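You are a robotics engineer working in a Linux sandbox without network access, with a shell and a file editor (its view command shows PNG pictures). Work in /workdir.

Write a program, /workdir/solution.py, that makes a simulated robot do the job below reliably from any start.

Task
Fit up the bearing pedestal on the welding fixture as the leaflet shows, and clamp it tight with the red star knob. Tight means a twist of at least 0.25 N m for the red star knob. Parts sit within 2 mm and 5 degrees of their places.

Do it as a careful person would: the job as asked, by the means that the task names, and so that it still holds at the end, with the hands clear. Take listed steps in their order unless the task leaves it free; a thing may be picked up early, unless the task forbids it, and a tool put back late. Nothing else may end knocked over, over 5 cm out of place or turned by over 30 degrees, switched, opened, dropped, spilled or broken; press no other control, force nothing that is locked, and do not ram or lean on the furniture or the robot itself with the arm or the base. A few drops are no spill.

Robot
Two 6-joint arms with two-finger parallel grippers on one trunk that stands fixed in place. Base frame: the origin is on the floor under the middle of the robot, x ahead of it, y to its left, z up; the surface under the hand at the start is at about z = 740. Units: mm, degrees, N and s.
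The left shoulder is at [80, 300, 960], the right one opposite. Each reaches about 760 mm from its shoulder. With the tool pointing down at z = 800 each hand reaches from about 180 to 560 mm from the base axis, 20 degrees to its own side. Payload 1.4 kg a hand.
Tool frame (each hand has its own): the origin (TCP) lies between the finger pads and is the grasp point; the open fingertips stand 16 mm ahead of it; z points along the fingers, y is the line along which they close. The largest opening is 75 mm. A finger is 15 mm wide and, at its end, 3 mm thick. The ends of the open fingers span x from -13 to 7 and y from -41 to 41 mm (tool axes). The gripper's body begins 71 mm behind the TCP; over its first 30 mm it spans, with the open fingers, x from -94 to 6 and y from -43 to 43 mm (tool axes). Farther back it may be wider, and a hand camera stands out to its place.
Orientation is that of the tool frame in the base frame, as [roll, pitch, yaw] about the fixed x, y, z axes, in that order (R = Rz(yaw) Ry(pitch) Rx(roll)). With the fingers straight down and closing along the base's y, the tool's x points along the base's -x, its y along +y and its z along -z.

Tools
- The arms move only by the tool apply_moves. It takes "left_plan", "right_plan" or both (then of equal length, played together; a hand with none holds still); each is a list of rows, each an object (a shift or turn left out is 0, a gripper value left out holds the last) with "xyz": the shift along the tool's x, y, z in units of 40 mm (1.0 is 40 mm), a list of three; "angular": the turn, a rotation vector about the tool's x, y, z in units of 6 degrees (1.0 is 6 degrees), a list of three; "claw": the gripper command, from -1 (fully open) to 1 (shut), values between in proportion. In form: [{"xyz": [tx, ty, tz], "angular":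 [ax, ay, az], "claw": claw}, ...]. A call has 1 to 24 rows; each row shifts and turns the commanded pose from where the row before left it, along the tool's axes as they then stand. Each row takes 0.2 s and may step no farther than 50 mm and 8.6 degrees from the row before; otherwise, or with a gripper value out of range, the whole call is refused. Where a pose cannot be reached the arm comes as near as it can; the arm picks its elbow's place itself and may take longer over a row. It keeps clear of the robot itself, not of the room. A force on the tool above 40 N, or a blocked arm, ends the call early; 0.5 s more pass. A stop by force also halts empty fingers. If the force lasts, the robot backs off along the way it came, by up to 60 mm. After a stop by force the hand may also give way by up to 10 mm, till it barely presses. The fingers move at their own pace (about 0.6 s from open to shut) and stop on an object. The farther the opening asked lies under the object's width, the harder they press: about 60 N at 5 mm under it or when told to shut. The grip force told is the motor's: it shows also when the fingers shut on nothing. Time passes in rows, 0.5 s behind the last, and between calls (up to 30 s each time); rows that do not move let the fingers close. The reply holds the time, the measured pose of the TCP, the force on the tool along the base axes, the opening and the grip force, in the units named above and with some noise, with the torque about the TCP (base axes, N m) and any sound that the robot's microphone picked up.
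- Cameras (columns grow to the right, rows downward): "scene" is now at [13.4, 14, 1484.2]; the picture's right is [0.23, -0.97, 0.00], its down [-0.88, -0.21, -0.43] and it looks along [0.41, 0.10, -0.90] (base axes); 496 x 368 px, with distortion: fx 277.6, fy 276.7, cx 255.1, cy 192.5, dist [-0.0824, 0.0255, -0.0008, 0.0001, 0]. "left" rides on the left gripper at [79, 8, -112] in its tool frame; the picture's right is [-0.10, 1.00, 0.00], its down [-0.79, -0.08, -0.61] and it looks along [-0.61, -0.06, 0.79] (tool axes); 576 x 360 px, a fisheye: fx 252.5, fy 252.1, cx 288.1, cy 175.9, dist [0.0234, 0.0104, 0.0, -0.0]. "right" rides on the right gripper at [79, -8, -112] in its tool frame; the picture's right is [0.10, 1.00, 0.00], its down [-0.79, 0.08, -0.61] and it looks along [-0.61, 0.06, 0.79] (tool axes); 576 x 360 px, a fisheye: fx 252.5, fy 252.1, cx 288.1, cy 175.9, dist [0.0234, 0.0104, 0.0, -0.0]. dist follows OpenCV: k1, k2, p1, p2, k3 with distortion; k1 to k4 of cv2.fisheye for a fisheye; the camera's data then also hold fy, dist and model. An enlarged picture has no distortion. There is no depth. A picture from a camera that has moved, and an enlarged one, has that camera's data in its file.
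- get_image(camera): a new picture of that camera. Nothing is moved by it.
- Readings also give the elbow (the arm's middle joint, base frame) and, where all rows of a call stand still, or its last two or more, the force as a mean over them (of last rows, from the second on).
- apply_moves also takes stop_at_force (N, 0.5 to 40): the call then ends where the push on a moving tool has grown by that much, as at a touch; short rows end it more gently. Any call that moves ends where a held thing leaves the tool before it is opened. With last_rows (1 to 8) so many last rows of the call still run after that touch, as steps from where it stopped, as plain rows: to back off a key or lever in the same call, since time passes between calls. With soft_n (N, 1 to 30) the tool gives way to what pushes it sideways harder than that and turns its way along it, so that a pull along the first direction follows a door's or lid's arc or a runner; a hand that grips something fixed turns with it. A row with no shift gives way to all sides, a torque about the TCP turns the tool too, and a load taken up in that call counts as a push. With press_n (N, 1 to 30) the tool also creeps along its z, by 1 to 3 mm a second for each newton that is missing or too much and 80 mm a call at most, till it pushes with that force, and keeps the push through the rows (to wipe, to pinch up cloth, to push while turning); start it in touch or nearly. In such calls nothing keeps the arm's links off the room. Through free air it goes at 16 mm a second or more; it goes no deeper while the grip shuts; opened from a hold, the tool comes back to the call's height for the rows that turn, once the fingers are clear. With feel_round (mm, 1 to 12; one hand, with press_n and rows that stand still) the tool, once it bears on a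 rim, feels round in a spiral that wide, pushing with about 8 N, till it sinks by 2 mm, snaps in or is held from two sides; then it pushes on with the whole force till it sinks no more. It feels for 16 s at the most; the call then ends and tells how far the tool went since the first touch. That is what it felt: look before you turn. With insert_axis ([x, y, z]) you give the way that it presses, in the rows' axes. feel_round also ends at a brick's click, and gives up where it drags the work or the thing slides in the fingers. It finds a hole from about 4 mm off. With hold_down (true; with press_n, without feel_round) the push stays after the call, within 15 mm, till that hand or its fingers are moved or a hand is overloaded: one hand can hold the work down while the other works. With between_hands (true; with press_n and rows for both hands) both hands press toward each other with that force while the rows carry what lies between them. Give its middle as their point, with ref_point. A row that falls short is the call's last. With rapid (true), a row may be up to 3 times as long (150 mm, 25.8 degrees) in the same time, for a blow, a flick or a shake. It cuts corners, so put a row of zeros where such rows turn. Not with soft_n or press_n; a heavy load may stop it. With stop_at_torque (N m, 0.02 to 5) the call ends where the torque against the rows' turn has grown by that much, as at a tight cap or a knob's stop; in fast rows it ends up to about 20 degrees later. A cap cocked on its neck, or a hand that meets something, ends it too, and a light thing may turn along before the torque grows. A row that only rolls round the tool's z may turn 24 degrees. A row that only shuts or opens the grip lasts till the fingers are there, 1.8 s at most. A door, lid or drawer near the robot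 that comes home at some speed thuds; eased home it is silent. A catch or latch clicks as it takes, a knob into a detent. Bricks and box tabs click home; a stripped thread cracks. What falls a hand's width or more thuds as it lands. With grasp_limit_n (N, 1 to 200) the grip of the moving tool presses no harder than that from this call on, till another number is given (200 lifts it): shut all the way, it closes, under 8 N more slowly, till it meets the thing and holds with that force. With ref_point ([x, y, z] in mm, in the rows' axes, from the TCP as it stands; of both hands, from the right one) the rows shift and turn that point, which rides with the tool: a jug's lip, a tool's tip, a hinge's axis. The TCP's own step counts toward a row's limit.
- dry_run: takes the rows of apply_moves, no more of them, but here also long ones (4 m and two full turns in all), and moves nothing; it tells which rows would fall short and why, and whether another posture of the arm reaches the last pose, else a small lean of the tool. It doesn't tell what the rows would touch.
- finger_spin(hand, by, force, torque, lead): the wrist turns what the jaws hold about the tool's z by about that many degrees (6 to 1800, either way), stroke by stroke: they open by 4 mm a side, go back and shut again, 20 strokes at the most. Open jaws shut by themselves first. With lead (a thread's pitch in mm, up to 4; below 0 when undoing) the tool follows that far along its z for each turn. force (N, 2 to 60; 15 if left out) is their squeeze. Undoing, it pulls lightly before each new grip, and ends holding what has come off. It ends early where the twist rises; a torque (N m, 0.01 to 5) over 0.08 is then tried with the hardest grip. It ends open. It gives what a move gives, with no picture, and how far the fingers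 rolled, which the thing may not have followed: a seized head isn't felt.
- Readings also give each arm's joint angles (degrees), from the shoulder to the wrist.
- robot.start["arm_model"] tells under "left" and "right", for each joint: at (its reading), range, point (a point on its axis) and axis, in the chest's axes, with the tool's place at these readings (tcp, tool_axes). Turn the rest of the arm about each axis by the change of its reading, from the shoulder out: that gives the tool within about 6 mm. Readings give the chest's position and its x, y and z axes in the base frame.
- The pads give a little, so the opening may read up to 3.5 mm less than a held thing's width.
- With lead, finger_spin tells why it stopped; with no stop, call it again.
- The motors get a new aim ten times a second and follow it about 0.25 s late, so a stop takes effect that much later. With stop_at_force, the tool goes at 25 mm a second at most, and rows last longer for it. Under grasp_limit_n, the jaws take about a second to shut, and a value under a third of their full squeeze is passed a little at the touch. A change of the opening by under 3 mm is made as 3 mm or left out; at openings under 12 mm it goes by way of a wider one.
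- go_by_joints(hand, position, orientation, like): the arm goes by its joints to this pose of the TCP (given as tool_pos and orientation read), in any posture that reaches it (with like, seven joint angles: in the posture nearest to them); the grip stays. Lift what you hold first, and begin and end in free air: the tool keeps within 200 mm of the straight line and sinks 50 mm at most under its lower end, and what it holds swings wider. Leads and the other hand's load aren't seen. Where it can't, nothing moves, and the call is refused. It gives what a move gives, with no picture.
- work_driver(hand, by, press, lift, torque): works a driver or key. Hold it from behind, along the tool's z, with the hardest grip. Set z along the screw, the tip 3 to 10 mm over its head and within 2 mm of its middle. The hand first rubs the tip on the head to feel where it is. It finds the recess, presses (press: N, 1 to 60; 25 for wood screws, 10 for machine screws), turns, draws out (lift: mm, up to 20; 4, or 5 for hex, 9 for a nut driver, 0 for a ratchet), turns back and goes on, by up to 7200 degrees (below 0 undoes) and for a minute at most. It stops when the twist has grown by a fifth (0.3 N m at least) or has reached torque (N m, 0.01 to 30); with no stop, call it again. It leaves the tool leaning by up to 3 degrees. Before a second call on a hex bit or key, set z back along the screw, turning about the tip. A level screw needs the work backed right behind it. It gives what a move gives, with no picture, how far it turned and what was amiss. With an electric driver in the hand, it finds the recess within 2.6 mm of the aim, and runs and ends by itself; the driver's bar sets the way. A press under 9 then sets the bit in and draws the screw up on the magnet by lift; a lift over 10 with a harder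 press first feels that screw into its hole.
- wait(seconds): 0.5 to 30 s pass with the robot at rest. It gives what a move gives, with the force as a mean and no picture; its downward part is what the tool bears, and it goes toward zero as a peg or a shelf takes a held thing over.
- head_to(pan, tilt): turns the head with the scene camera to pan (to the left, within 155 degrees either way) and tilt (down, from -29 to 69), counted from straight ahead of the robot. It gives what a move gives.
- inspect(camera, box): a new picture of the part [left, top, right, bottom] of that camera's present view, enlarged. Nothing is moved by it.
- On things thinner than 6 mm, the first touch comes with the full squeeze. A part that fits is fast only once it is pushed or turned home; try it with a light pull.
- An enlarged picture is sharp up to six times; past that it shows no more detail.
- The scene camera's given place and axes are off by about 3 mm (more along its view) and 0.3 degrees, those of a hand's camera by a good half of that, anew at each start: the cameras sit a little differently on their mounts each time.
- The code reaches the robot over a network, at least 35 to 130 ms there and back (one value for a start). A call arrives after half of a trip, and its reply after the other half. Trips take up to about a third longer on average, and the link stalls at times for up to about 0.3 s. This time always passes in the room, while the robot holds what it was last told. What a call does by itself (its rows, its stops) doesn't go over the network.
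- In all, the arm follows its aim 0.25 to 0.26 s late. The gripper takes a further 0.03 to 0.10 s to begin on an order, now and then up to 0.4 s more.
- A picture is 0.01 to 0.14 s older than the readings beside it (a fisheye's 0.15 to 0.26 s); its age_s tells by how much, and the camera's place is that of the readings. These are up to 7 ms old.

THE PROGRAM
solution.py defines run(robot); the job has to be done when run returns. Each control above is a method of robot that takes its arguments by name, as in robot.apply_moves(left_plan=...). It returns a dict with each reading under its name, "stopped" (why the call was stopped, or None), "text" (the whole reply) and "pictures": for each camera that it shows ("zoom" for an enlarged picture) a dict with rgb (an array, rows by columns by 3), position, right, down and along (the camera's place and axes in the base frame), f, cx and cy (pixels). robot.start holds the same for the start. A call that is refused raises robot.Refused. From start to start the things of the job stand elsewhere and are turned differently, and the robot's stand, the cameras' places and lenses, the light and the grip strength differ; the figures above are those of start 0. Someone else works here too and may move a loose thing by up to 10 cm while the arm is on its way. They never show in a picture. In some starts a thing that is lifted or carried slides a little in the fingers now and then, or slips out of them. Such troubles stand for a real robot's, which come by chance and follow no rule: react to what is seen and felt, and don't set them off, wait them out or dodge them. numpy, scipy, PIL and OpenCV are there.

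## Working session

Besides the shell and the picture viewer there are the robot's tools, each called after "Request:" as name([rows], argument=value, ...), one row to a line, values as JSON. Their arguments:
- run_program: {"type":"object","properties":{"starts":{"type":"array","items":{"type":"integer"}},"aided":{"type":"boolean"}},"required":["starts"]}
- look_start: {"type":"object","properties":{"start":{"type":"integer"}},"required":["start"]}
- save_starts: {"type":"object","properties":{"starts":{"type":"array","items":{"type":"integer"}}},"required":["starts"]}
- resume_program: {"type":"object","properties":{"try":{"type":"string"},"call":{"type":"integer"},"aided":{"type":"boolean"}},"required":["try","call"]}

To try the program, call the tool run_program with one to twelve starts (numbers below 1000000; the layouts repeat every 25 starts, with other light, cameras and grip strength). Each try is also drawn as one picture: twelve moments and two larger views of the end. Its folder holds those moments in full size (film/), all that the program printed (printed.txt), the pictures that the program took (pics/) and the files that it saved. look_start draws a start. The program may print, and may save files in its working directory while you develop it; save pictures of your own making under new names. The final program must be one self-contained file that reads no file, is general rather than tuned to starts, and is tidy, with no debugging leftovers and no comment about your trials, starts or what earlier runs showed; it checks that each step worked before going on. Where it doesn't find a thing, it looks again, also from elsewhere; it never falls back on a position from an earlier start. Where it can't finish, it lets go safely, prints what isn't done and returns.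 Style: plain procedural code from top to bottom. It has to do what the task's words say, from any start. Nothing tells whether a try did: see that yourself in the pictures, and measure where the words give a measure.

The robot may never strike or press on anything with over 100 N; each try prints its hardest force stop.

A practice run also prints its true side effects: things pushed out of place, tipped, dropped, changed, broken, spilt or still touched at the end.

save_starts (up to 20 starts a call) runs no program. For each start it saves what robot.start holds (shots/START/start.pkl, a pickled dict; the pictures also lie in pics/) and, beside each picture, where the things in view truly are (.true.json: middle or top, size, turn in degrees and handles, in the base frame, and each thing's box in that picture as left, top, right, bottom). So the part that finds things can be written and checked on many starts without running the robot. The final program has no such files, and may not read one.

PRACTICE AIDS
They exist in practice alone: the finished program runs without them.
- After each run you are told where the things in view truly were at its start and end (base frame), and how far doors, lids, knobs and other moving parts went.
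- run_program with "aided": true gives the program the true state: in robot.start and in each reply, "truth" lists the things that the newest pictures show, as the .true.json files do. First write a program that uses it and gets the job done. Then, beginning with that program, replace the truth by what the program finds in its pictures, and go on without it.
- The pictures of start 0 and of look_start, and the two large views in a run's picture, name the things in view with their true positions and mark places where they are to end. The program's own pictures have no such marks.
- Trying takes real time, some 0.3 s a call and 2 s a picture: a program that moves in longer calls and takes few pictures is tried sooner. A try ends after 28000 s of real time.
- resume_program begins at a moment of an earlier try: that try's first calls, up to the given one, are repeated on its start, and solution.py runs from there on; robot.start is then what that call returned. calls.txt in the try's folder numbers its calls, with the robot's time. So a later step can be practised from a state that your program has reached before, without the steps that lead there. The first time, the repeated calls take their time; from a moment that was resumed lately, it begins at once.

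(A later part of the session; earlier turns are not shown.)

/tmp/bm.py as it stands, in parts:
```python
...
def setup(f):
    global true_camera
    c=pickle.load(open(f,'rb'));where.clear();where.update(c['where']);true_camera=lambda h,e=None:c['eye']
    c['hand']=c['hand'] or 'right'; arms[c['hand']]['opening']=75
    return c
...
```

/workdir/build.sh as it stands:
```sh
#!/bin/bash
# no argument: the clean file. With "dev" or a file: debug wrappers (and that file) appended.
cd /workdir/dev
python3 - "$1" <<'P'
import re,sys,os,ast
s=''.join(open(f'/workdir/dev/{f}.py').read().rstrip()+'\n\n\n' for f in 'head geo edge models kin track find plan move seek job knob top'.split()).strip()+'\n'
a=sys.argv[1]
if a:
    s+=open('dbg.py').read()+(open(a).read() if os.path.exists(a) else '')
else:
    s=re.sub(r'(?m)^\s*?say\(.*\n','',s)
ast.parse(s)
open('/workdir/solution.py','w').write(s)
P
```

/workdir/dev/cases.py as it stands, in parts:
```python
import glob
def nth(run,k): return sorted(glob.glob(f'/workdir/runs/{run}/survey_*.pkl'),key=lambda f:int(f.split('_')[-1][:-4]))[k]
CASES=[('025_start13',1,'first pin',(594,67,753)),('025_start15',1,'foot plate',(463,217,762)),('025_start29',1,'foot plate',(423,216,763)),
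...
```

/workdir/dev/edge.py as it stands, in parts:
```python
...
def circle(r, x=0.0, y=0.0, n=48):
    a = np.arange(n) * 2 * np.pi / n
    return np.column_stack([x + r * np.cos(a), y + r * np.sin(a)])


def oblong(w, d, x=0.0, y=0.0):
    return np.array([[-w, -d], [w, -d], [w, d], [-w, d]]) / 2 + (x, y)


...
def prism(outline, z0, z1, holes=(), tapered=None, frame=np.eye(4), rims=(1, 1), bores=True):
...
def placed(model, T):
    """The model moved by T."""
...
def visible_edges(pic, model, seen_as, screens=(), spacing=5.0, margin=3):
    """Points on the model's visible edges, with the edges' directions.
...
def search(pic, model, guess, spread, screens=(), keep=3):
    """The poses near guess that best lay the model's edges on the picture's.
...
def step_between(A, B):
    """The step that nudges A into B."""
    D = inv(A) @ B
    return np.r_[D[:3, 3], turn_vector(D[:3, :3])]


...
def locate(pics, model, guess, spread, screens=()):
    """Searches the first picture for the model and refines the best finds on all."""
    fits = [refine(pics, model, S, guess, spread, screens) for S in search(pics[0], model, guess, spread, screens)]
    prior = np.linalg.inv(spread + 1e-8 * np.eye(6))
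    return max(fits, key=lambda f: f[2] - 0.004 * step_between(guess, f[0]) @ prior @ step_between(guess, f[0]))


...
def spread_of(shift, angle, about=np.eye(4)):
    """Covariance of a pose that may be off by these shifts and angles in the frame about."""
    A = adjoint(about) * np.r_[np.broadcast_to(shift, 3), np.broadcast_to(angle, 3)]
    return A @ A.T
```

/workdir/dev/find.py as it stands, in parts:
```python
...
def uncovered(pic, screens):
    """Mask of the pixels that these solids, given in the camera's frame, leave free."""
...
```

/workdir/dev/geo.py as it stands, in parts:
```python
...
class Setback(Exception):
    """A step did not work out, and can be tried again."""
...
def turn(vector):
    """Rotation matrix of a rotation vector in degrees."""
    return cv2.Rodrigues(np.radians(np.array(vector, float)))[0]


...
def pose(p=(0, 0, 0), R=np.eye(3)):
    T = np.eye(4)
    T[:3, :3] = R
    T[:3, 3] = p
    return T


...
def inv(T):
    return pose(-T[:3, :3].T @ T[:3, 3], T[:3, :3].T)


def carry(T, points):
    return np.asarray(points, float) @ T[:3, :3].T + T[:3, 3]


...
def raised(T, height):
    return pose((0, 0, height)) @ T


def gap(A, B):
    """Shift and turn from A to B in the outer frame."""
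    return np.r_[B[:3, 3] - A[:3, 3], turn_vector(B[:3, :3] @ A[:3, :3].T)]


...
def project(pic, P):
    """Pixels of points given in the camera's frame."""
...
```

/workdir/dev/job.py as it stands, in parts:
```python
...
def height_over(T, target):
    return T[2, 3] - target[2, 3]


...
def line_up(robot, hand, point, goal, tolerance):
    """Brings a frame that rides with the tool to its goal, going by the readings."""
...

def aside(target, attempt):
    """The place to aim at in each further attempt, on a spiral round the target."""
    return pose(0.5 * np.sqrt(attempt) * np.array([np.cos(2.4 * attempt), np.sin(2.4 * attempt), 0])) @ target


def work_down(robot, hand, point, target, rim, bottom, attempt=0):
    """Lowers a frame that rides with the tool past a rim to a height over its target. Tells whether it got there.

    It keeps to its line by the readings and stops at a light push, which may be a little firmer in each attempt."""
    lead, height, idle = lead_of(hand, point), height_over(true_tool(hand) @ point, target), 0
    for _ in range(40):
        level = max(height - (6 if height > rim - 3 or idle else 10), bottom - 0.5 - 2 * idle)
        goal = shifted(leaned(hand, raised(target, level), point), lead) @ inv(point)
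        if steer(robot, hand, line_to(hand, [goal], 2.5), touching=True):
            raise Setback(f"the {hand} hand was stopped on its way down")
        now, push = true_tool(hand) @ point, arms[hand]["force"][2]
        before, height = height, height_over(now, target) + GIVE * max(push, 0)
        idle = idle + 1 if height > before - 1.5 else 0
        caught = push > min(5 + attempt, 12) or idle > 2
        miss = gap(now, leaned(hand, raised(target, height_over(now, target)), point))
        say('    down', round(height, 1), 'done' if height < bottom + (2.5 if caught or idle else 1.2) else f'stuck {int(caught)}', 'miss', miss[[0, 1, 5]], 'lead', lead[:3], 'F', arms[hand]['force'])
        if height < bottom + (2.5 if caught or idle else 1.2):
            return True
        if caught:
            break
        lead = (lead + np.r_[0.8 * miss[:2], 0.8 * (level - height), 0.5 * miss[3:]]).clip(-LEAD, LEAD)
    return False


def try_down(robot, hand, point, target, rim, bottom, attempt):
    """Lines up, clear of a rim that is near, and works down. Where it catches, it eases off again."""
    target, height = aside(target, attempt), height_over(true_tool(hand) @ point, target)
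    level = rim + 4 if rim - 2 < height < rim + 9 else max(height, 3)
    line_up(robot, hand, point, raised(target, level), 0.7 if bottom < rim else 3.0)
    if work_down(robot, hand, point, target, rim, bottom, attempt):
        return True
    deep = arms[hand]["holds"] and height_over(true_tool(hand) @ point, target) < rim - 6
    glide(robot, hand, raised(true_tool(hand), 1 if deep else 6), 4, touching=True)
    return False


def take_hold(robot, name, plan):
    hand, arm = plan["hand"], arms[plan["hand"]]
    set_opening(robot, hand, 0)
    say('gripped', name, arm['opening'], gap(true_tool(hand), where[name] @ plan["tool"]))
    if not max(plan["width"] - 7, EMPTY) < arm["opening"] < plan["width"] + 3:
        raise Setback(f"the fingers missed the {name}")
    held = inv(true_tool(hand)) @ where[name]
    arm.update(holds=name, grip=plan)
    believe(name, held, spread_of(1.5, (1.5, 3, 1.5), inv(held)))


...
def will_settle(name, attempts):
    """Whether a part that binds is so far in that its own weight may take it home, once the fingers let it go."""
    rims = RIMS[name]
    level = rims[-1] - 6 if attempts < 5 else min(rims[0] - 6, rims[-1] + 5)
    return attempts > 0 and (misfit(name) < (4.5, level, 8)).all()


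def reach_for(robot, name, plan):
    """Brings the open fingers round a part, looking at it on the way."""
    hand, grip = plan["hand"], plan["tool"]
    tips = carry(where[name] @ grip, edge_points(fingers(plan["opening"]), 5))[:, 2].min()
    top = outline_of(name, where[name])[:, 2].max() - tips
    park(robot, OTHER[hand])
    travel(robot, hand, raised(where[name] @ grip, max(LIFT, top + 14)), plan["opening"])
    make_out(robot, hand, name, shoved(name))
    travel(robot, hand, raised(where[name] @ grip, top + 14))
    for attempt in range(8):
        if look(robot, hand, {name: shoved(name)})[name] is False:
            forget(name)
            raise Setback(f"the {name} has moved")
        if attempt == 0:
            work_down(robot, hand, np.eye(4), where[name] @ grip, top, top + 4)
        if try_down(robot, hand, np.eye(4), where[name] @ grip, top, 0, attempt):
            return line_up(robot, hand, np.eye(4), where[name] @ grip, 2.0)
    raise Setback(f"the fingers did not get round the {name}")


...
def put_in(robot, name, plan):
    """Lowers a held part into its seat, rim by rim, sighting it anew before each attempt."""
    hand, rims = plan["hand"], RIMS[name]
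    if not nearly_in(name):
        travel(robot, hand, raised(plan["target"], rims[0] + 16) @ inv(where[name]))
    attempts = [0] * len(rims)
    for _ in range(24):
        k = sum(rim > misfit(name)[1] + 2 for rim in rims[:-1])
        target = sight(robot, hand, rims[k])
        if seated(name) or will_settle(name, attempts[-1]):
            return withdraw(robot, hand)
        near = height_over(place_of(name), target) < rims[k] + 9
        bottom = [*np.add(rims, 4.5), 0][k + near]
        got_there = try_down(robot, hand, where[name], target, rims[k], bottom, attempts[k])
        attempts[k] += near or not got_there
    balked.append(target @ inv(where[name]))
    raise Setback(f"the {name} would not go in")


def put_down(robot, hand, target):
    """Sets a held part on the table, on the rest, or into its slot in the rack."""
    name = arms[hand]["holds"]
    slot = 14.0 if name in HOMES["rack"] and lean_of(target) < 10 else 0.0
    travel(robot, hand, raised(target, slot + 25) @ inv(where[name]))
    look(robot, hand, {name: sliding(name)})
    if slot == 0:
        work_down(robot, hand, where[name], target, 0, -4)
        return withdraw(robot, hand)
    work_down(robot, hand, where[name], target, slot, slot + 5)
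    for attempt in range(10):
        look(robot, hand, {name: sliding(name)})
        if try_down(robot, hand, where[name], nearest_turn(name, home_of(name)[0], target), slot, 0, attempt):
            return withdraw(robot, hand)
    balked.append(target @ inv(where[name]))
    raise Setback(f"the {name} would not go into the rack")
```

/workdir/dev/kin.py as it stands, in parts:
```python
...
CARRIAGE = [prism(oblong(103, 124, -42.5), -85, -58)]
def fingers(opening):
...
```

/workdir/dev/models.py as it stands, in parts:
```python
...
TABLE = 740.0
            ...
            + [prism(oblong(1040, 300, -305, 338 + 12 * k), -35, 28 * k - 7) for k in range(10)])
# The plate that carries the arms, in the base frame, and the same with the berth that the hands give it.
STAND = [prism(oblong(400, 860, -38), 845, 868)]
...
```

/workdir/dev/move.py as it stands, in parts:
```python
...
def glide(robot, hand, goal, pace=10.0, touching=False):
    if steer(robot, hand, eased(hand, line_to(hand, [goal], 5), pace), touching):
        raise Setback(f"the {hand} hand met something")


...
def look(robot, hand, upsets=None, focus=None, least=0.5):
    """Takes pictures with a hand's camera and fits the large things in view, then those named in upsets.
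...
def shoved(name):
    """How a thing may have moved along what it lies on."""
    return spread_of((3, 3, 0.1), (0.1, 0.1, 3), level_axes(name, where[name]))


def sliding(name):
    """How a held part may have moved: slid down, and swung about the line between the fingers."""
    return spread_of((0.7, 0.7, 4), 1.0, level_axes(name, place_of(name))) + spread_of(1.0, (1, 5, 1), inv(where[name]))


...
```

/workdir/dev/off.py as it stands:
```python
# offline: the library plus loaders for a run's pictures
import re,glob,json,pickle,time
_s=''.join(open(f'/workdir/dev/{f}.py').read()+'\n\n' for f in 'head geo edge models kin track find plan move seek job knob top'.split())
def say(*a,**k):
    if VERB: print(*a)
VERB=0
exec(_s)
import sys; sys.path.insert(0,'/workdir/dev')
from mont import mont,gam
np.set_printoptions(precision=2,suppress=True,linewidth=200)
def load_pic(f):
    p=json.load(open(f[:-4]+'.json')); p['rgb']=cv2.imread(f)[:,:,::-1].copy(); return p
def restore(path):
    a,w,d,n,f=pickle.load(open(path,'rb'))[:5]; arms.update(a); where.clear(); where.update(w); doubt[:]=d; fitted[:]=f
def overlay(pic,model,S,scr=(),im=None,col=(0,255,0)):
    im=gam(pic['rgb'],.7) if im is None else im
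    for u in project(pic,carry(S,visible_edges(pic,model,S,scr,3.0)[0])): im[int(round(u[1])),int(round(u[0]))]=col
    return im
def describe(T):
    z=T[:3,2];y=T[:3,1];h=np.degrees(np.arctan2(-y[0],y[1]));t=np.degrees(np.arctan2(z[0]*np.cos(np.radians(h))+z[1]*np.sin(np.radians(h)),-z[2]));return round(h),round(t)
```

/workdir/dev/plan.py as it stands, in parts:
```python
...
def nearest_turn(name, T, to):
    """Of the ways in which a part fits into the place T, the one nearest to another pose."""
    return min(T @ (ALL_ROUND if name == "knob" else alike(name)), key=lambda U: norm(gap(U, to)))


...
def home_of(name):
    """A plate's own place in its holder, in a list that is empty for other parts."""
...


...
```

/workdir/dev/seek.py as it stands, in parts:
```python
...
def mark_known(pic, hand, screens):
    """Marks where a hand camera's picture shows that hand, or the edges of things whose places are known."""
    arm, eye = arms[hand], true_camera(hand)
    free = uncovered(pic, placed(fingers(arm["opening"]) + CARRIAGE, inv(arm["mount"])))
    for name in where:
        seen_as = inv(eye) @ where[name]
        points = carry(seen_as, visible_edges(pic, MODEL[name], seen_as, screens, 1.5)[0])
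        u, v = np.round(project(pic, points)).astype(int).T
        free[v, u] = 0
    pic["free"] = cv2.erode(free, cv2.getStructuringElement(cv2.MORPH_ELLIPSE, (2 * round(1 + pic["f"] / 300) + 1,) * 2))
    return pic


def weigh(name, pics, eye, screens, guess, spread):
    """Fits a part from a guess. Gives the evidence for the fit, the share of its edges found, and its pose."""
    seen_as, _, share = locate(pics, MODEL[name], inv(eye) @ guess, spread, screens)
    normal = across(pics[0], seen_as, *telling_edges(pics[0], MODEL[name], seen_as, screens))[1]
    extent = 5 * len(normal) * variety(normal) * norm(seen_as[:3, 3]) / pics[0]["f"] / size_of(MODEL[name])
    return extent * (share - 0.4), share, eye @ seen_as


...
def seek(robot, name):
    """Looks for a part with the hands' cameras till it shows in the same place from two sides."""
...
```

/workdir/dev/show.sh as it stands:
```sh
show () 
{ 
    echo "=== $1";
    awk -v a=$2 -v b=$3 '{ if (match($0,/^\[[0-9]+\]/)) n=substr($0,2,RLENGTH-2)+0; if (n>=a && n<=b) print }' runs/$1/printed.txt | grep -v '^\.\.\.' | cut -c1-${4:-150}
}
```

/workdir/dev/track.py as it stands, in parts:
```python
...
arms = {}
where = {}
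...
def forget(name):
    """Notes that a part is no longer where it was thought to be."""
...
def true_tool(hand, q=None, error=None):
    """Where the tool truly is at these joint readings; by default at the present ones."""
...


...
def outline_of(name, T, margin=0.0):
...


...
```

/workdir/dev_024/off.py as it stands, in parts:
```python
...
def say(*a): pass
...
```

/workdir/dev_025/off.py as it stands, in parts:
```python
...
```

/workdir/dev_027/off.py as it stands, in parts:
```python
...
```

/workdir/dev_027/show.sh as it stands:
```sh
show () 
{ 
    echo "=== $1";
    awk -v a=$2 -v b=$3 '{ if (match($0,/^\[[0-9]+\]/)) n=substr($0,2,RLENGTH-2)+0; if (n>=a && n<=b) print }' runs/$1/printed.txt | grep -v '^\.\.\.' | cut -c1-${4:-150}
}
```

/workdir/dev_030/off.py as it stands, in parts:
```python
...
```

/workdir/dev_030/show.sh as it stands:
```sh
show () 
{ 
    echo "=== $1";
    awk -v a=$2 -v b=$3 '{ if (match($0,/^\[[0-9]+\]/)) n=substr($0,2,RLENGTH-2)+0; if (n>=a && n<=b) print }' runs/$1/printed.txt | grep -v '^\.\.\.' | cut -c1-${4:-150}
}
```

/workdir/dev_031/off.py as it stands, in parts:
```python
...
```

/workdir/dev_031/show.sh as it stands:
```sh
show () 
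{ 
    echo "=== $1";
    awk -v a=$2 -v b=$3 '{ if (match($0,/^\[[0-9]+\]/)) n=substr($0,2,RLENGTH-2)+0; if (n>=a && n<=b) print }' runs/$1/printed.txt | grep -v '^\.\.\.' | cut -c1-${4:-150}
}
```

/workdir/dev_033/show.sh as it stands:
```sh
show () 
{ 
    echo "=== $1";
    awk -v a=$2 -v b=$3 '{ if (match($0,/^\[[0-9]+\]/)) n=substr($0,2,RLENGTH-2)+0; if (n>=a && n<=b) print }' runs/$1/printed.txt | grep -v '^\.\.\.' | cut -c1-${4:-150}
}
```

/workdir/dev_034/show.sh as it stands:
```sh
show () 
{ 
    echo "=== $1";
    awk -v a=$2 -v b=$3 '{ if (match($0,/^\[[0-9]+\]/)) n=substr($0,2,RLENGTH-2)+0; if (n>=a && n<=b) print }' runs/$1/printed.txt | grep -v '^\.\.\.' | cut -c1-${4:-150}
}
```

```bash
cd /workdir; source dev/show.sh; show 035_start68 364 450 170 | grep -v 'see right fixture\|see right foot' | sed 's/  */ /g' | cut -c1-130
```

```text
=== 035_start68
[364] see right second side plate 0.7 [ 0.08 0.25 -0.54 0.11 0.05 -0.01] 
[364] PLAN second side plate right (8, 15) (0, 15) 0.8 47 49.4 True [ 486.47 -391.01 747.98] 6 0
[368] see right second side plate 0.84 [-1.31 -0.01 0.92 0.12 0.55 -0.03] 
[371] see right second side plate 0.82 [-0.26 -0.01 0.06 0.06 0.14 0.03] 
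[372] down 32.4 stuck 0 miss [-0.51 1.18 -0.26] lead [ 0.22 1.34 -0.43] F [-4.06 0.6 1.31]
[373] down 27.3 stuck 0 miss [ 0.9 0.64 -0.36] lead [-0.18 2.28 -0.96] F [-0.2 -0.46 2.61]
[374] down 20.9 done miss [ 0.55 0.45 -0.35] lead [ 0.54 2.79 -1.71] F [-4.74 0.61 1.2 ]
[378] down 22.3 stuck 0 miss [ 1.95 -1.14 0.3 ] lead [-2.18 3.06 4.02] F [-2.61 0.12 1.14]
[379] down 17.6 stuck 0 miss [ 1.48 -1.17 0.43] lead [-0.62 2.15 1.16] F [-2.78 -0.08 1.95]
[380] down 11.7 stuck 0 miss [-0.11 -0.93 0.44] lead [0.56 1.21 0.04] F [-1.57 0.48 1.43]
[381] down 3.3 stuck 0 miss [-0.67 -0.77 0.35] lead [0.47 0.47 0.02] F [-0.48 0.34 2.64]
[382] down -0.0 done miss [-0.28 0.64 0.38] lead [-0.06 -0.15 -1.29] F [0.11 0.51 2.52]
[383] gripped second side plate 46.3 [-0.33 0.63 0.6 -0.14 0.17 0.3 ]
[386] see right second side plate 0.84 [ 0.6 0.01 -0.24 0.41 0.05 0.1 ] 
[391] see right second side plate 0.75 [-0.01 -0.07 0.09 0.01 -0.03 -0.01] 
[391] over second side plate 5.5 [ 0.99 1.61 -17.9 0.33 -0.6 -0. ]
[392] down 16.4 stuck 0 miss [0.91 1.51 0.05] lead [ 0.61 -1.37 -0.41] F [-0.13 -0.21 0.4 ]
[393] down 10.7 done miss [-0.94 0.61 0.17] lead [ 1.34 -0.15 0.35] F [ 0.13 -0.25 0.23]
[395] see right second side plate 0.79 [ 0.02 -0.01 0.03 -0.04 0.01 -0. ] 
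[395] over second side plate 5.5 [-0.81 0.8 -5.19 -0.04 -0.04 0.19]
[400] down 6.8 stuck 0 miss [ 1.77 -0.27 0.09] lead [ 2.2 -2.17 2.26] F [4.62 2.9 4.77]
[401] down 6.2 stuck 1 miss [1.55 0.06 0.15] lead [ 3.62 -2.39 -0.09] F [-5.56 -1.83 8.5 ]
[404] see right second side plate 0.74 [ 0.03 -0.07 -0.02 -0.08 -0.01 -0.02] 
[404] over second side plate 5.5 [-0.77 -1.41 -2.57 -0.19 0.12 0.11]
[409] down 6.7 stuck 0 miss [2.63 1.52 0.17] lead [ 2.7 -2.2 4.58] F [2.64 2.01 3.4 ]
[410] down 6.6 stuck 1 miss [ 2.31 2.09 -0.15] lead [ 4.8 -0.98 1.35] F [-0.91 0.06 8.83]
[413] see right second side plate 0.75 [-0.01 0.06 -0. 0.05 -0. -0.01] 
[413] over second side plate 5.5 [ 0.82 0.83 -3.14 -0.08 0.11 -0.09]
[415] down 7.7 stuck 0 miss [ 0.52 -0.03 -0.06] lead [-1.47 -1.05 3.49] F [-2.33 -1.45 -0.43]
[416] down 6.3 stuck 0 miss [ 2.08 0.56 -0.08] lead [-1.06 -1.07 -0.33] F [-5.26 -3.53 5.81]
[417] down 6.5 stuck 1 miss [ 2.36 0.71 -0.08] lead [ 0.61 -0.63 -4. ] F [-0.16 -1.01 16.54]
[420] see right second side plate 0.74 [-0.02 -0.07 -0.03 -0.13 0.05 -0. ] 
[420] over second side plate 5.5 [ 0.37 0.64 -1.51 0.08 -0.35 -0.02]
[422] down 6.9 stuck 0 miss [ 2.94 0.94 -0.18] lead [-1.67 -0.74 4.53] F [5.27 1.52 3.14]
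[423] down 6.1 stuck 0 miss [ 3.09 1. -0.13] lead [0.68 0.01 1. ] F [-5.73 -3.78 5.91]
[424] down 6.2 stuck 1 miss [ 2.42 0.67 -0.12] lead [ 3.15 0.81 -3.16] F [-4.72 -3.03 14.3 ]
[427] see right second side plate 0.74 [-0.12 -0.95 0.16 -1. 0.13 0.02] 
[427] over second side plate 5.5 [ 2.21 -0.39 -0.99 0.18 -1.49 0.02]
[432] down 6.8 stuck 0 miss [0.08 0.74 0.07] lead [1.89 0.69 1.33] F [4.41 2.32 5.2 ]
[433] down 6.3 stuck 1 miss [0.25 0.73 0.07] lead [ 1.95 1.29 -1.81] F [-2.7 -2.03 12.41]
[436] see right second side plate 0.73 [ 0.03 0.03 -0.05 -0.03 -0.01 -0.04] 
[436] over second side plate 5.5 [ 0.73 0.01 -1.78 0.14 0.2 0.03]
[441] down 6.4 stuck 0 miss [-0.66 0.56 -0.12] lead [ 0.82 0.28 -0.57] F [-1.09 -0.58 0.7 ]
[442] down 6.5 stuck 1 miss [-0.46 0.53 -0.21] lead [ 0.3 0.73 -2.2 ] F [ 2.02 1.21 12.41]
[445] see right second side plate 0.77 [ 0. 0.05 -0.04 0.01 0.01 0.03] 
[445] over second side plate 5.5 [-3.28 0.08 -4.33 -0.11 0.33 -0.17]
[447] down 7.2 stuck 0 miss [ 1.94 0.82 -0.18] lead [-1.16 -1.13 3.08] F [4.62 1.52 4.18]
[448] down 6.7 stuck 0 miss [ 2.05 0.98 -0.17] lead [ 0.39 -0.47 -1.07] F [-0.6 -1.11 8.52]
[449] down 6.7 stuck 1 miss [ 2.23 1.07 -0.17] lead [ 2.03 0.32 -5.48] F [ 0.6 -0.17 18.34]
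```

```bash
cd /workdir; cat > /tmp/at.py <<'E'
import glob,re,collections,sys
import numpy as np
A=collections.defaultdict(list);M=collections.defaultdict(list)
for f in sorted(sum((glob.glob(f'/workdir/runs/{r}_start*/printed.txt') for r in sys.argv[1:]),[])):
    n=0;name=None;stuck=0;prev=None
    for l in open(f):
        if ' PLAN ' in l: n=0;stuck=0
        m=re.search(r'over ([a-z ]+) ([\d.]+) ',l)
        if m: name=m[1];n+=1;rim=float(m[2]);first=True
        m=re.search(r'down (\S+) (done|stuck \d) miss \[(.*?)\]',l)
        if m and n and m[2]=='stuck 1':
            stuck+=1;M[name.replace('first ','').replace('second ','')].append([float(x) for x in m[3].split()][:2]+[float(m[1])-rim])
        if ('SEATED' in l or 'would not' in l) and n: A[name.replace('first ','').replace('second ','')].append(stuck);n=0
for k,v in A.items():
    m=np.array(M[k]).reshape(-1,3)
    print(k.ljust(11),len(v),'stuck: mean %.1f'%np.mean(v),'top',sorted(v)[-6:],'miss mean',m.mean(0).round(1) if len(m) else '','sd',m.std(0).round(1) if len(m) else '')
E
python3 /tmp/at.py 033 034 035
```

```text
pin         56 stuck: mean 0.6 top [1, 2, 2, 2, 6, 9] miss mean [ 0.9  0.6 -2.8] sd [1.7 1.5 6. ]
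foot plate  28 stuck: mean 0.0 top [0, 0, 0, 0, 0, 0] miss mean  sd 
side plate  52 stuck: mean 2.2 top [5, 6, 7, 8, 9, 23] miss mean [0.8 0.6 0.5] sd [1.8 1.  0.6]
web         48 stuck: mean 0.3 top [1, 1, 1, 1, 2, 5] miss mean [ 0.1 -0.4 -1.8] sd [1.8 1.8 4.9]
top plate   24 stuck: mean 0.9 top [1, 1, 3, 4, 4, 5] miss mean [-0.2  0.4  0.2] sd [1.5 1.6 0.5]
boss        20 stuck: mean 0.0 top [0, 0, 0, 0, 0, 0] miss mean  sd 
pad         20 stuck: mean 0.0 top [0, 0, 0, 0, 0, 0] miss mean  sd 
knob        21 stuck: mean 1.0 top [1, 1, 1, 1, 1, 2] miss mean [-0.1 -0.6 -0.5] sd [1.  0.8 1.5]
```

```bash
cd /workdir; cat > /tmp/at2.py <<'E'
import glob,re,collections,sys
import numpy as np
pairs=[];seqs=[]
for f in sorted(sum((glob.glob(f'/workdir/runs/{r}_start*/printed.txt') for r in sys.argv[1:]),[])):
    seq=[];on=False
    for l in open(f):
        if ' PLAN ' in l:
            if len(seq)>1: seqs.append(np.array(seq))
            seq=[];on=False
        m=re.search(r'over ([a-z ]+) ([\d.]+) ',l)
        if m: on=True;rim=float(m[2]);got=False
        m=re.search(r'down (\S+) (done|stuck \d) miss \[(.*?)\]',l)
        if m and on and m[2]=='stuck 1' and abs(float(m[1])-rim)<2.5: seq.append([float(x) for x in m[3].split()][:2])
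a=np.vstack([np.hstack([s[:-1],s[1:]]) for s in seqs]);print(len(a))
for k in (0,1): print('slope',(a[:,k]@a[:,k+2])/(a[:,k]@a[:,k]),'rms',np.sqrt((a[:,k+2]**2).mean()))
b=np.array([np.r_[s[:i].sum(0)/(i+.7),s[i]] for s in seqs for i in range(1,len(s))])
for k in (0,1): print('running mean: resid',np.sqrt(((b[:,k+2]-b[:,k])**2).mean()))
for s in seqs:
    if len(s)>4: print(s[:,0].round(1)[:12],s[:,1].round(1)[:12])
E
python3 /tmp/at2.py 032 033 034 035
```

```text
140
slope 0.38108347380545377 rms 2.0484823650693214
slope 0.3070777024522791 rms 1.2895705265153756
running mean: resid 1.9521799826247288
running mean: resid 1.096572417580857
[ 0.6 -0.7 -0.8 -0.2 -0.4 -1.   0.1] [-0.1  0.5 -0.3 -0.3  0.5 -0.7  0. ]
[2.2 1.  1.6 1.3 2.  2.5 1.4 0.5] [1.1 0.4 1.8 1.4 1.3 2.2 1.2 1.4]
[ 1.8  1.8  3.8 -0.8  2. ] [ 0.2  0.7  2.  -0.3  0. ]
[1.  0.7 1.1 0.9 0.2] [-0.8  1.1 -1.7  0.9 -1.2]
[ 1.8  2.3  1.5 -1.8  2.  -0.4] [ 1.3  1.7  1.2 -1.7  1.1 -0.1]
[0.4 0.6 0.3 2.6 1.2] [0.6 0.2 1.8 1.3 0.6]
[1.4 2.  1.  2.1 0.3 2.7 1.3] [ 1.5  0.6  0.4  0.9  0.9  1.6 -0.1]
[-1.  -4.   1.6  1.3  0.6] [-0.4 -0.1  0.2 -0.6  0.9]
[2.8 2.  0.6 1.8 0.6] [-2.2 -2.1  0.2 -1.8 -0.3]
[ 0.5  0.6 -0.2  0.6  1.8] [0.9 0.7 0.  1.  2.2]
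[ 1.   3.  -1.4  2.1  0.2  2.7  1.4 -2.4  3. ] [ 0.8  2.  -0.4  1.5  1.   2.1 -0.8  0.5  1.4]
[ 1.6  2.3  2.4  2.4  0.2 -0.5  2.2  1.3  0.6  0.3  1.9  2.1] [ 0.1  2.1  0.7  0.7  0.7  0.5  1.1  1.4  1.  -1.4  1.3  1.1]
[ 1.2  1.5  1.9  1.7 -0.4  3.2 -0.6 -1.6] [ 0.1 -0.2  2.4 -1.3  0.4  1.2 -0.7 -0.2]
[ 2.1  2.4  1.3  3.2 -1.8  2.9  2.1  0.4 -2.8] [ 0.3  1.3  2.4  1.8  0.4  1.1  1.1  1.8 -0.9]
[ 2.2 -1.9  1.7 -5.4 -5.4 -5.6] [ 1.2 -1.4  2.5 -1.   0.3 -0.3]
```

```bash
cd /workdir; python3 - <<'E'
p='/workdir/dev/job.py'; s=open(p).read()
old=s[s.index('def aside('):s.index('def work_down')]
new='''def aside(target, misses):
    """The place to aim at after so many attempts: on a spiral round the target, and allowing for how they fell beside it."""
    n = len(misses)
    spiral = 0.4 * np.sqrt(n) * np.array([np.cos(2.4 * n), np.sin(2.4 * n)])
    return pose((*spiral + sum(misses) / (n + 1), 0)) @ target


'''
s=s.replace(old,new)
old=s[s.index('def try_down('):s.index('def take_hold')]
new='''def try_down(robot, hand, point, target, rim, bottom, misses):
    """Lines up, clear of a rim that is near, and works down. Where it catches, it notes the miss and eases off again."""
    target, height = aside(target, misses), height_over(true_tool(hand) @ point, target)
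    level = rim + 4 if rim - 2 < height < rim + 9 else max(height, 3)
    line_up(robot, hand, point, raised(target, level), 0.7 if bottom < rim else 3.0)
    if work_down(robot, hand, point, target, rim, bottom, len(misses)):
        return True
    miss = gap(true_tool(hand) @ point, target)
    misses.append(miss[:2].clip(-2.5, 2.5) * (abs(miss[2] + rim) < 2.5))
    deep = arms[hand]["holds"] and -miss[2] < rim - 6
    glide(robot, hand, raised(true_tool(hand), 1 if deep else 6), 4, touching=True)
    return False


'''
s=s.replace(old,new)
s=s.replace('''    for attempt in range(8):
        if look(robot, hand, {name: shoved(name)})[name] is False:
            forget(name)
            raise Setback(f"the {name} has moved")
        if attempt == 0:
            work_down(robot, hand, np.eye(4), where[name] @ grip, top, top + 4)
        if try_down(robot, hand, np.eye(4), where[name] @ grip, top, 0, attempt):''','''    misses = []
    while len(misses) < 8:
        if look(robot, hand, {name: shoved(name)})[name] is False:
            forget(name)
            raise Setback(f"the {name} has moved")
        if not misses:
            work_down(robot, hand, np.eye(4), where[name] @ grip, top, top + 4)
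        if try_down(robot, hand, np.eye(4), where[name] @ grip, top, 0, misses):''')
s=s.replace('''    attempts = [0] * len(rims)
''','''    misses = [[] for _ in rims]
''')
s=s.replace("will_settle(name, attempts[-1])","will_settle(name, len(misses[-1]))")
s=s.replace('''        got_there = try_down(robot, hand, where[name], target, rims[k], bottom, attempts[k])
        attempts[k] += near or not got_there
''','''        if try_down(robot, hand, where[name], target, rims[k], bottom, misses[k]) and near:
            misses[k].append(np.zeros(2))
''')
s=s.replace('''    for attempt in range(10):
        look(robot, hand, {name: sliding(name)})
        if try_down(robot, hand, where[name], nearest_turn(name, home_of(name)[0], target), slot, 0, attempt):''','''    misses = []
    while len(misses) < 10:
        look(robot, hand, {name: sliding(name)})
        if try_down(robot, hand, where[name], nearest_turn(name, home_of(name)[0], target), slot, 0, misses):''')
open(p,'w').write(s)

p='/workdir/dev/models.py'; s=open(p).read()
s=s.replace('''# The plate that carries the arms''','''# What a camera in front of the leaflets cannot see past.
LEAFLETS = [prism(oblong(80, 4, x, 190), -35, 200) for x in range(-785, 215, 80)]
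# The plate that carries the arms''')
open(p,'w').write(s)

p='/workdir/dev/seek.py'; s=open(p).read()
s=s.replace('''shows that hand, or the edges of things whose places are known."""''','''shows that hand, the leaflets, or the edges of things whose places are known."""''')
s=s.replace('''    free = uncovered(pic, placed(fingers(arm["opening"]) + CARRIAGE, inv(arm["mount"])))
''','''    hand_parts = placed(fingers(arm["opening"]) + CARRIAGE, inv(arm["mount"]))
    free = uncovered(pic, hand_parts + placed(LEAFLETS, inv(eye) @ where["fixture"]))
''')
s=s.replace('''    return extent * (share - 0.4), share, eye @ seen_as''','''    if outline_of(name, eye @ seen_as)[:, 2].min() < TABLE - 6:
        share = 0.0
    return extent * (share - 0.4), share, eye @ seen_as''')
open(p,'w').write(s)
E
cat > /tmp/mv.py <<'E'
import sys
tags=sys.argv[2:]
exec(open('/tmp/bm.py').read().split("if __name__")[0])
ims=[]
for tag in tags:
    c=setup(glob.glob(f'/tmp/cases/*{tag}*')[0]);pic=mark_known(c['pic'],c['hand'],c['screens'])
    im=gam(pic['rgb'],.7);im[pic['free']==0,0]=255;ims.append(im[::-1,::-1])
cv2.imwrite('/tmp/a.png',np.hstack(ims)[:,:,::-1])
E
python3 /tmp/mv.py v3 34_74_210 28_20_foot 34_61_265; ./build.sh dev; python3 dev/names.py
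```

```text
undefined []
unused []
```

View /tmp/a.png

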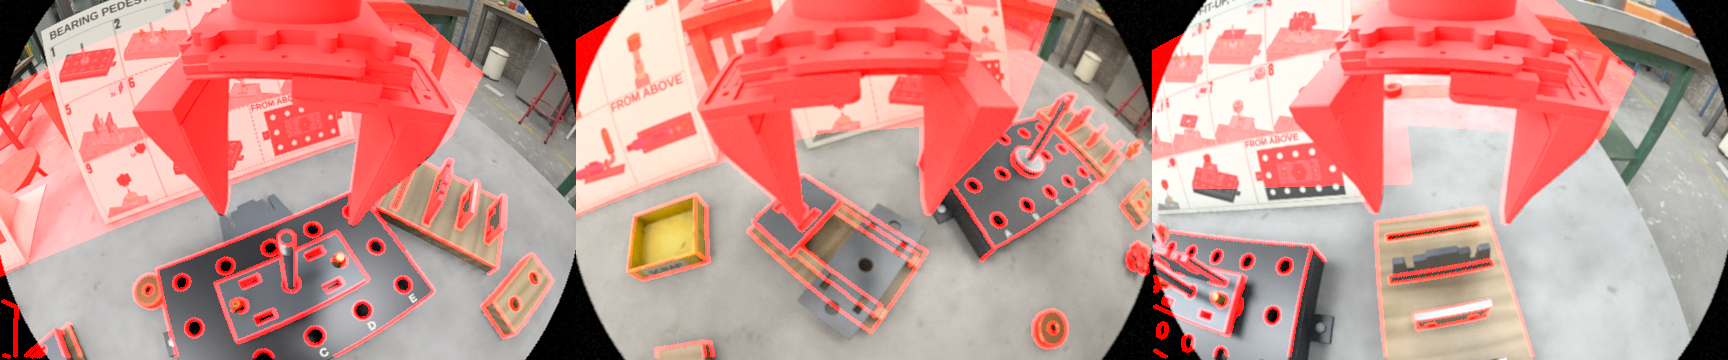

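```bash
cd /workdir; cat > /tmp/lf.py <<'E'
exec(open('/workdir/dev/off.py').read())
seen={};ims=[]
for d in sorted(glob.glob('/workdir/runs/0[23]*_start*'))[::-1]:
    L=int(d.split('start')[-1])%25
    sv=sorted(glob.glob(d+'/survey_*.pkl'),key=lambda f:int(f.split('_')[-1][:-4]));cp=glob.glob(d+'/cp_*.pkl')
    if L in seen or not sv or not cp: continue
    try: pic,eye,_=pickle.load(open(sv[0],'rb'));w=pickle.load(open(cp[0],'rb'))[1]
    except Exception as e: continue
    F=w['fixture'];x,y=np.meshgrid(np.arange(-600,400,2.),np.arange(240,100,-2.))
    at=project(pic,carry(inv(eye)@F,np.dstack([x,y,x*0-35.5]))).astype(np.float32)
    im=cv2.remap(pic['rgb'],at,None,cv2.INTER_LINEAR);im[26,::4]=(255,0,0);cv2.putText(im,f'{L} {F[0,3]:.0f} {F[1,3]:.0f}',(3,66),0,.4,(0,0,255));seen[L]=im
ims=[seen[k] for k in sorted(seen)]
while len(ims)%3: ims.append(ims[0]*0)
cv2.imwrite('/tmp/a.png',np.vstack([np.hstack(ims[i:i+3]) for i in range(0,len(ims),3)])[:,:,::-1])
E
python3 /tmp/lf.py
```

```text
(no output)
```

View /tmp/a.png

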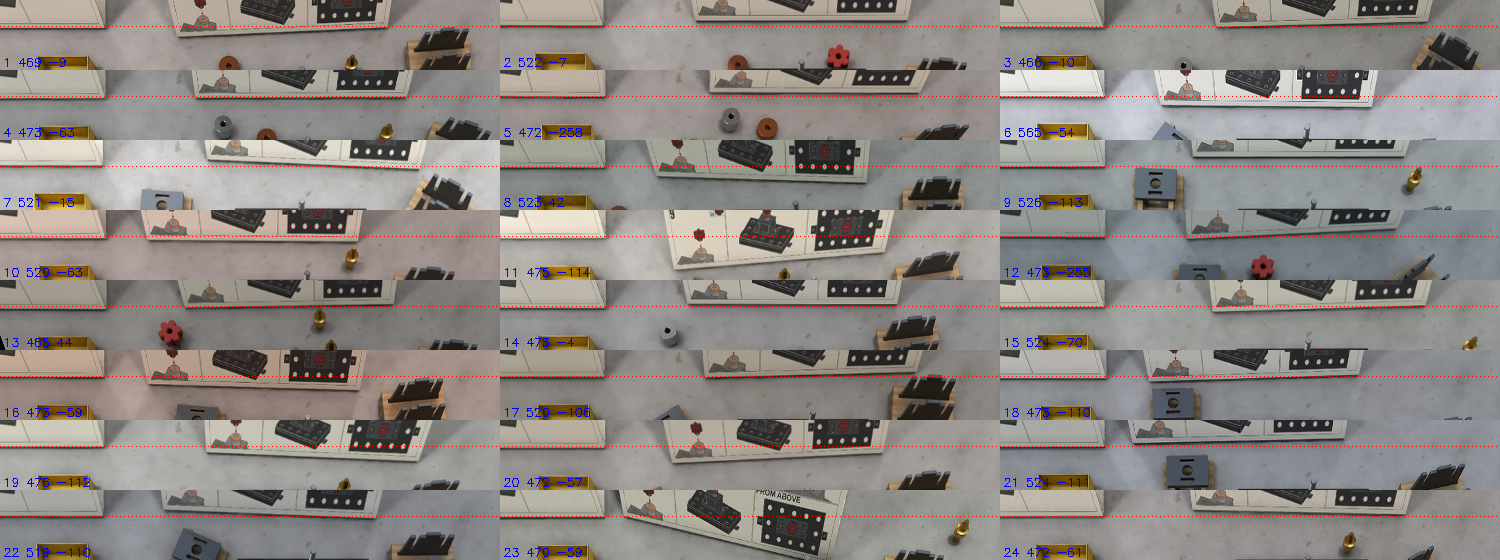

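```bash
cd /workdir; grep CONFIRM runs/035_start60/printed.txt | sed 's/  */ /g' | awk '$8>0.55 && $6+$7>1' | cut -c1-80 | head -24; cat > /tmp/lf2.py <<'E'
exec(open('/workdir/dev/off.py').read())
BOARD=[prism(oblong(424,300,0,150),-3,0,frame=pose((0,0,2),turn((float(sys.argv[1]),0,0))),rims=(0,1))]
seen={}
for d in sorted(glob.glob('/workdir/runs/0[23]*_start*'))[::-1]:
    L=int(d.split('start')[-1])%25
    sv=sorted(glob.glob(d+'/survey_*.pkl'),key=lambda f:int(f.split('_')[-1][:-4]));cp=glob.glob(d+'/cp_*.pkl')
    if L in seen or not sv or not cp: continue
    pic,eye,_=pickle.load(open(sv[0],'rb'));w=pickle.load(open(cp[0],'rb'))[1]
    F=w['fixture'];t0=time.time()
    S,_,share=locate([pic],BOARD,inv(eye)@F@pose((-20,170,-35.5)),spread_of((55,30,.5),(2,.1,7)))
    print(L,round(share,2),step_between(F,eye@S).round().tolist(),end='; ')
    im=overlay(pic,BOARD,S);uv=project(pic,carry(inv(eye)@F,(0,200,0)))
    seen[L]=cv2.resize(cv2.getRectSubPix(im,(760,260),tuple(uv.tolist())),None,fx=.5,fy=.5,interpolation=cv2.INTER_AREA)
    for u in project(pic,carry(S,visible_edges(pic,BOARD,S,(),8)[0])): cv2.circle(seen[L],tuple(((u-uv+(380,130))/2).astype(int).tolist()),1,(0,255,0),-1)
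ims=[seen[k] for k in sorted(seen)]
while len(ims)%4: ims.append(ims[0]*0)
cv2.imwrite('/tmp/a.png',np.vstack([np.hstack(ims[i:i+4]) for i in range(0,len(ims),4)])[:,:,::-1])
E
OMP_NUM_THREADS=1 python3 /tmp/lf2.py 67
```

```text
[243] CONFIRM first side plate right 1.71 1.65 0.79 112 [ 632. -311. 754.] [-2. 
[415] CONFIRM first web right 1.11 1.57 0.77 87 [525. -97. 821.] [ 1. 1. 2. 3. -
[479] CONFIRM first web right 2.26 1.1 0.64 91 [523. -96. 816.] [-1. 2. 1. -2. -
[480] CONFIRM first web right 1.67 0.94 0.64 90 [524. -94. 813.] [-3. 1. 3. -0. 
[714] CONFIRM first web right 0.68 0.64 0.6 88 [689. -91. 769.] [-2. 0. -1. 2. 7
[749] CONFIRM first web right 0.49 0.64 0.72 33 [ 693. -116. 758.] [-3. 0. -2. 1
[750] CONFIRM first web right 0.49 0.89 0.59 109 [701. -61. 745.] [ 0. 0. 0. -0.
[751] CONFIRM first web right 0.44 0.7 0.62 37 [695. -99. 759.] [-1. 1. -0. 1. 1
[972] CONFIRM first web right 0.79 0.44 0.59 33 [ 698. -118. 754.] [-3. -1. -3. 
[975] CONFIRM first web right 0.55 0.52 0.63 36 [ 700. -125. 752.] [-4. -2. -2. 
[1196] CONFIRM first web left 0.8 0.79 0.58 79 [691. 2. 767.] [ 1. -0. 2. 1. 13.
[1264] CONFIRM first web right 2.13 0.85 0.6 90 [523. -96. 816.] [-1. -0. 0. 0. 
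[1320] CONFIRM first web right 2.81 1.07 0.64 91 [523. -96. 816.] [-2. 1. 0. 0. 
[1321] CONFIRM first web right 2.0 1.03 0.62 91 [523. -97. 818.] [ 1. 2. -2. -0.
[1322] CONFIRM first web right 1.68 0.98 0.64 90 [524. -95. 813.] [-4. 1. 1. 0. 
[1650] CONFIRM first web right 0.25 1.08 0.68 93 [467. 219. 768.] [-2. -2. -1. 1
[1925] CONFIRM first web left 1.13 0.63 0.69 139 [692. 144. 763.] [ 0. 0. -0. -0
[1926] CONFIRM first web left 0.87 1.47 0.71 80 [689. 148. 766.] [-1. 1. 0. 1. 2
[1927] CONFIRM first web left 0.62 0.86 0.74 43 [701. 194. 753.] [-1. 1. -2. 1. 
[1971] CONFIRM first web left 0.77 0.36 0.57 36 [696. 181. 761.] [-2. 1. -2. -0.
2 0.98 [2.0, 199.0, -37.0, -2.0, 0.0, 0.0]; 1 0.64 [-33.0, 176.0, -36.0, -2.0, 0.0, 3.0]; 23 0.68 [-146.0, 134.0, -30.0, -5.0, -0.0, -14.0]; 20 0.67 [-44.0, 161.0, -35.0, -2.0, 0.0, 2.0]; 18 0.71 [-89.0, 184.0, -36.0, -2.0, 0.0, 2.0]; 15 0.92 [37.0, 181.0, -36.0, -3.0, 0.0, 3.0]; 13 0.7 [-27.0, 188.0, -36.0, -1.0, -0.0, 1.0]; 10 0.76 [-93.0, 178.0, -36.0, -1.0, 0.0, -0.0]; 24 0.97 [-3.0, 196.0, -37.0, -3.0, 0.0, -1.0]; 16 0.69 [-103.0, 166.0, -35.0, -1.0, -0.0, -2.0]; 14 0.73 [-20.0, 192.0, -36.0, -2.0, -0.0, -0.0]; 11 0.84 [-42.0, 148.0, -34.0, -3.0, 0.0, 6.0]; 9 0.89 [-3.0, 205.0, -37.0, -3.0, 0.0, 1.0]; 6 0.75 [-66.0, 167.0, -35.0, -1.0, 0.0, -1.0]; 4 0.99 [1.0, 187.0, -38.0, -7.0, 0.0, 0.0]; 22 1.0 [-62.0, 193.0, -37.0, -3.0, 0.0, -2.0]; 17 0.8 [21.0, 189.0, -37.0, -3.0, 0.0, 3.0]; 12 0.63 [-8.0, 193.0, -35.0, 0.0, 0.0, 3.0]; 7 0.99 [26.0, 192.0, -36.0, -2.0, 0.0, -3.0]; 19 0.97 [23.0, 166.0, -36.0, -6.0, 0.0, -3.0]; 21 0.89 [-124.0, 199.0, -37.0, -3.0, 0.0, 1.0]; 5 0.69 [25.0, 196.0, -37.0, -3.0, -0.0, -0.0]; 8 0.68 [-75.0, 158.0, -35.0, -2.0, 0.0, -3.0]; 3 0.99 [43.0, 193.0, -39.0, -7.0, 0.0, 2.0]; 
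```

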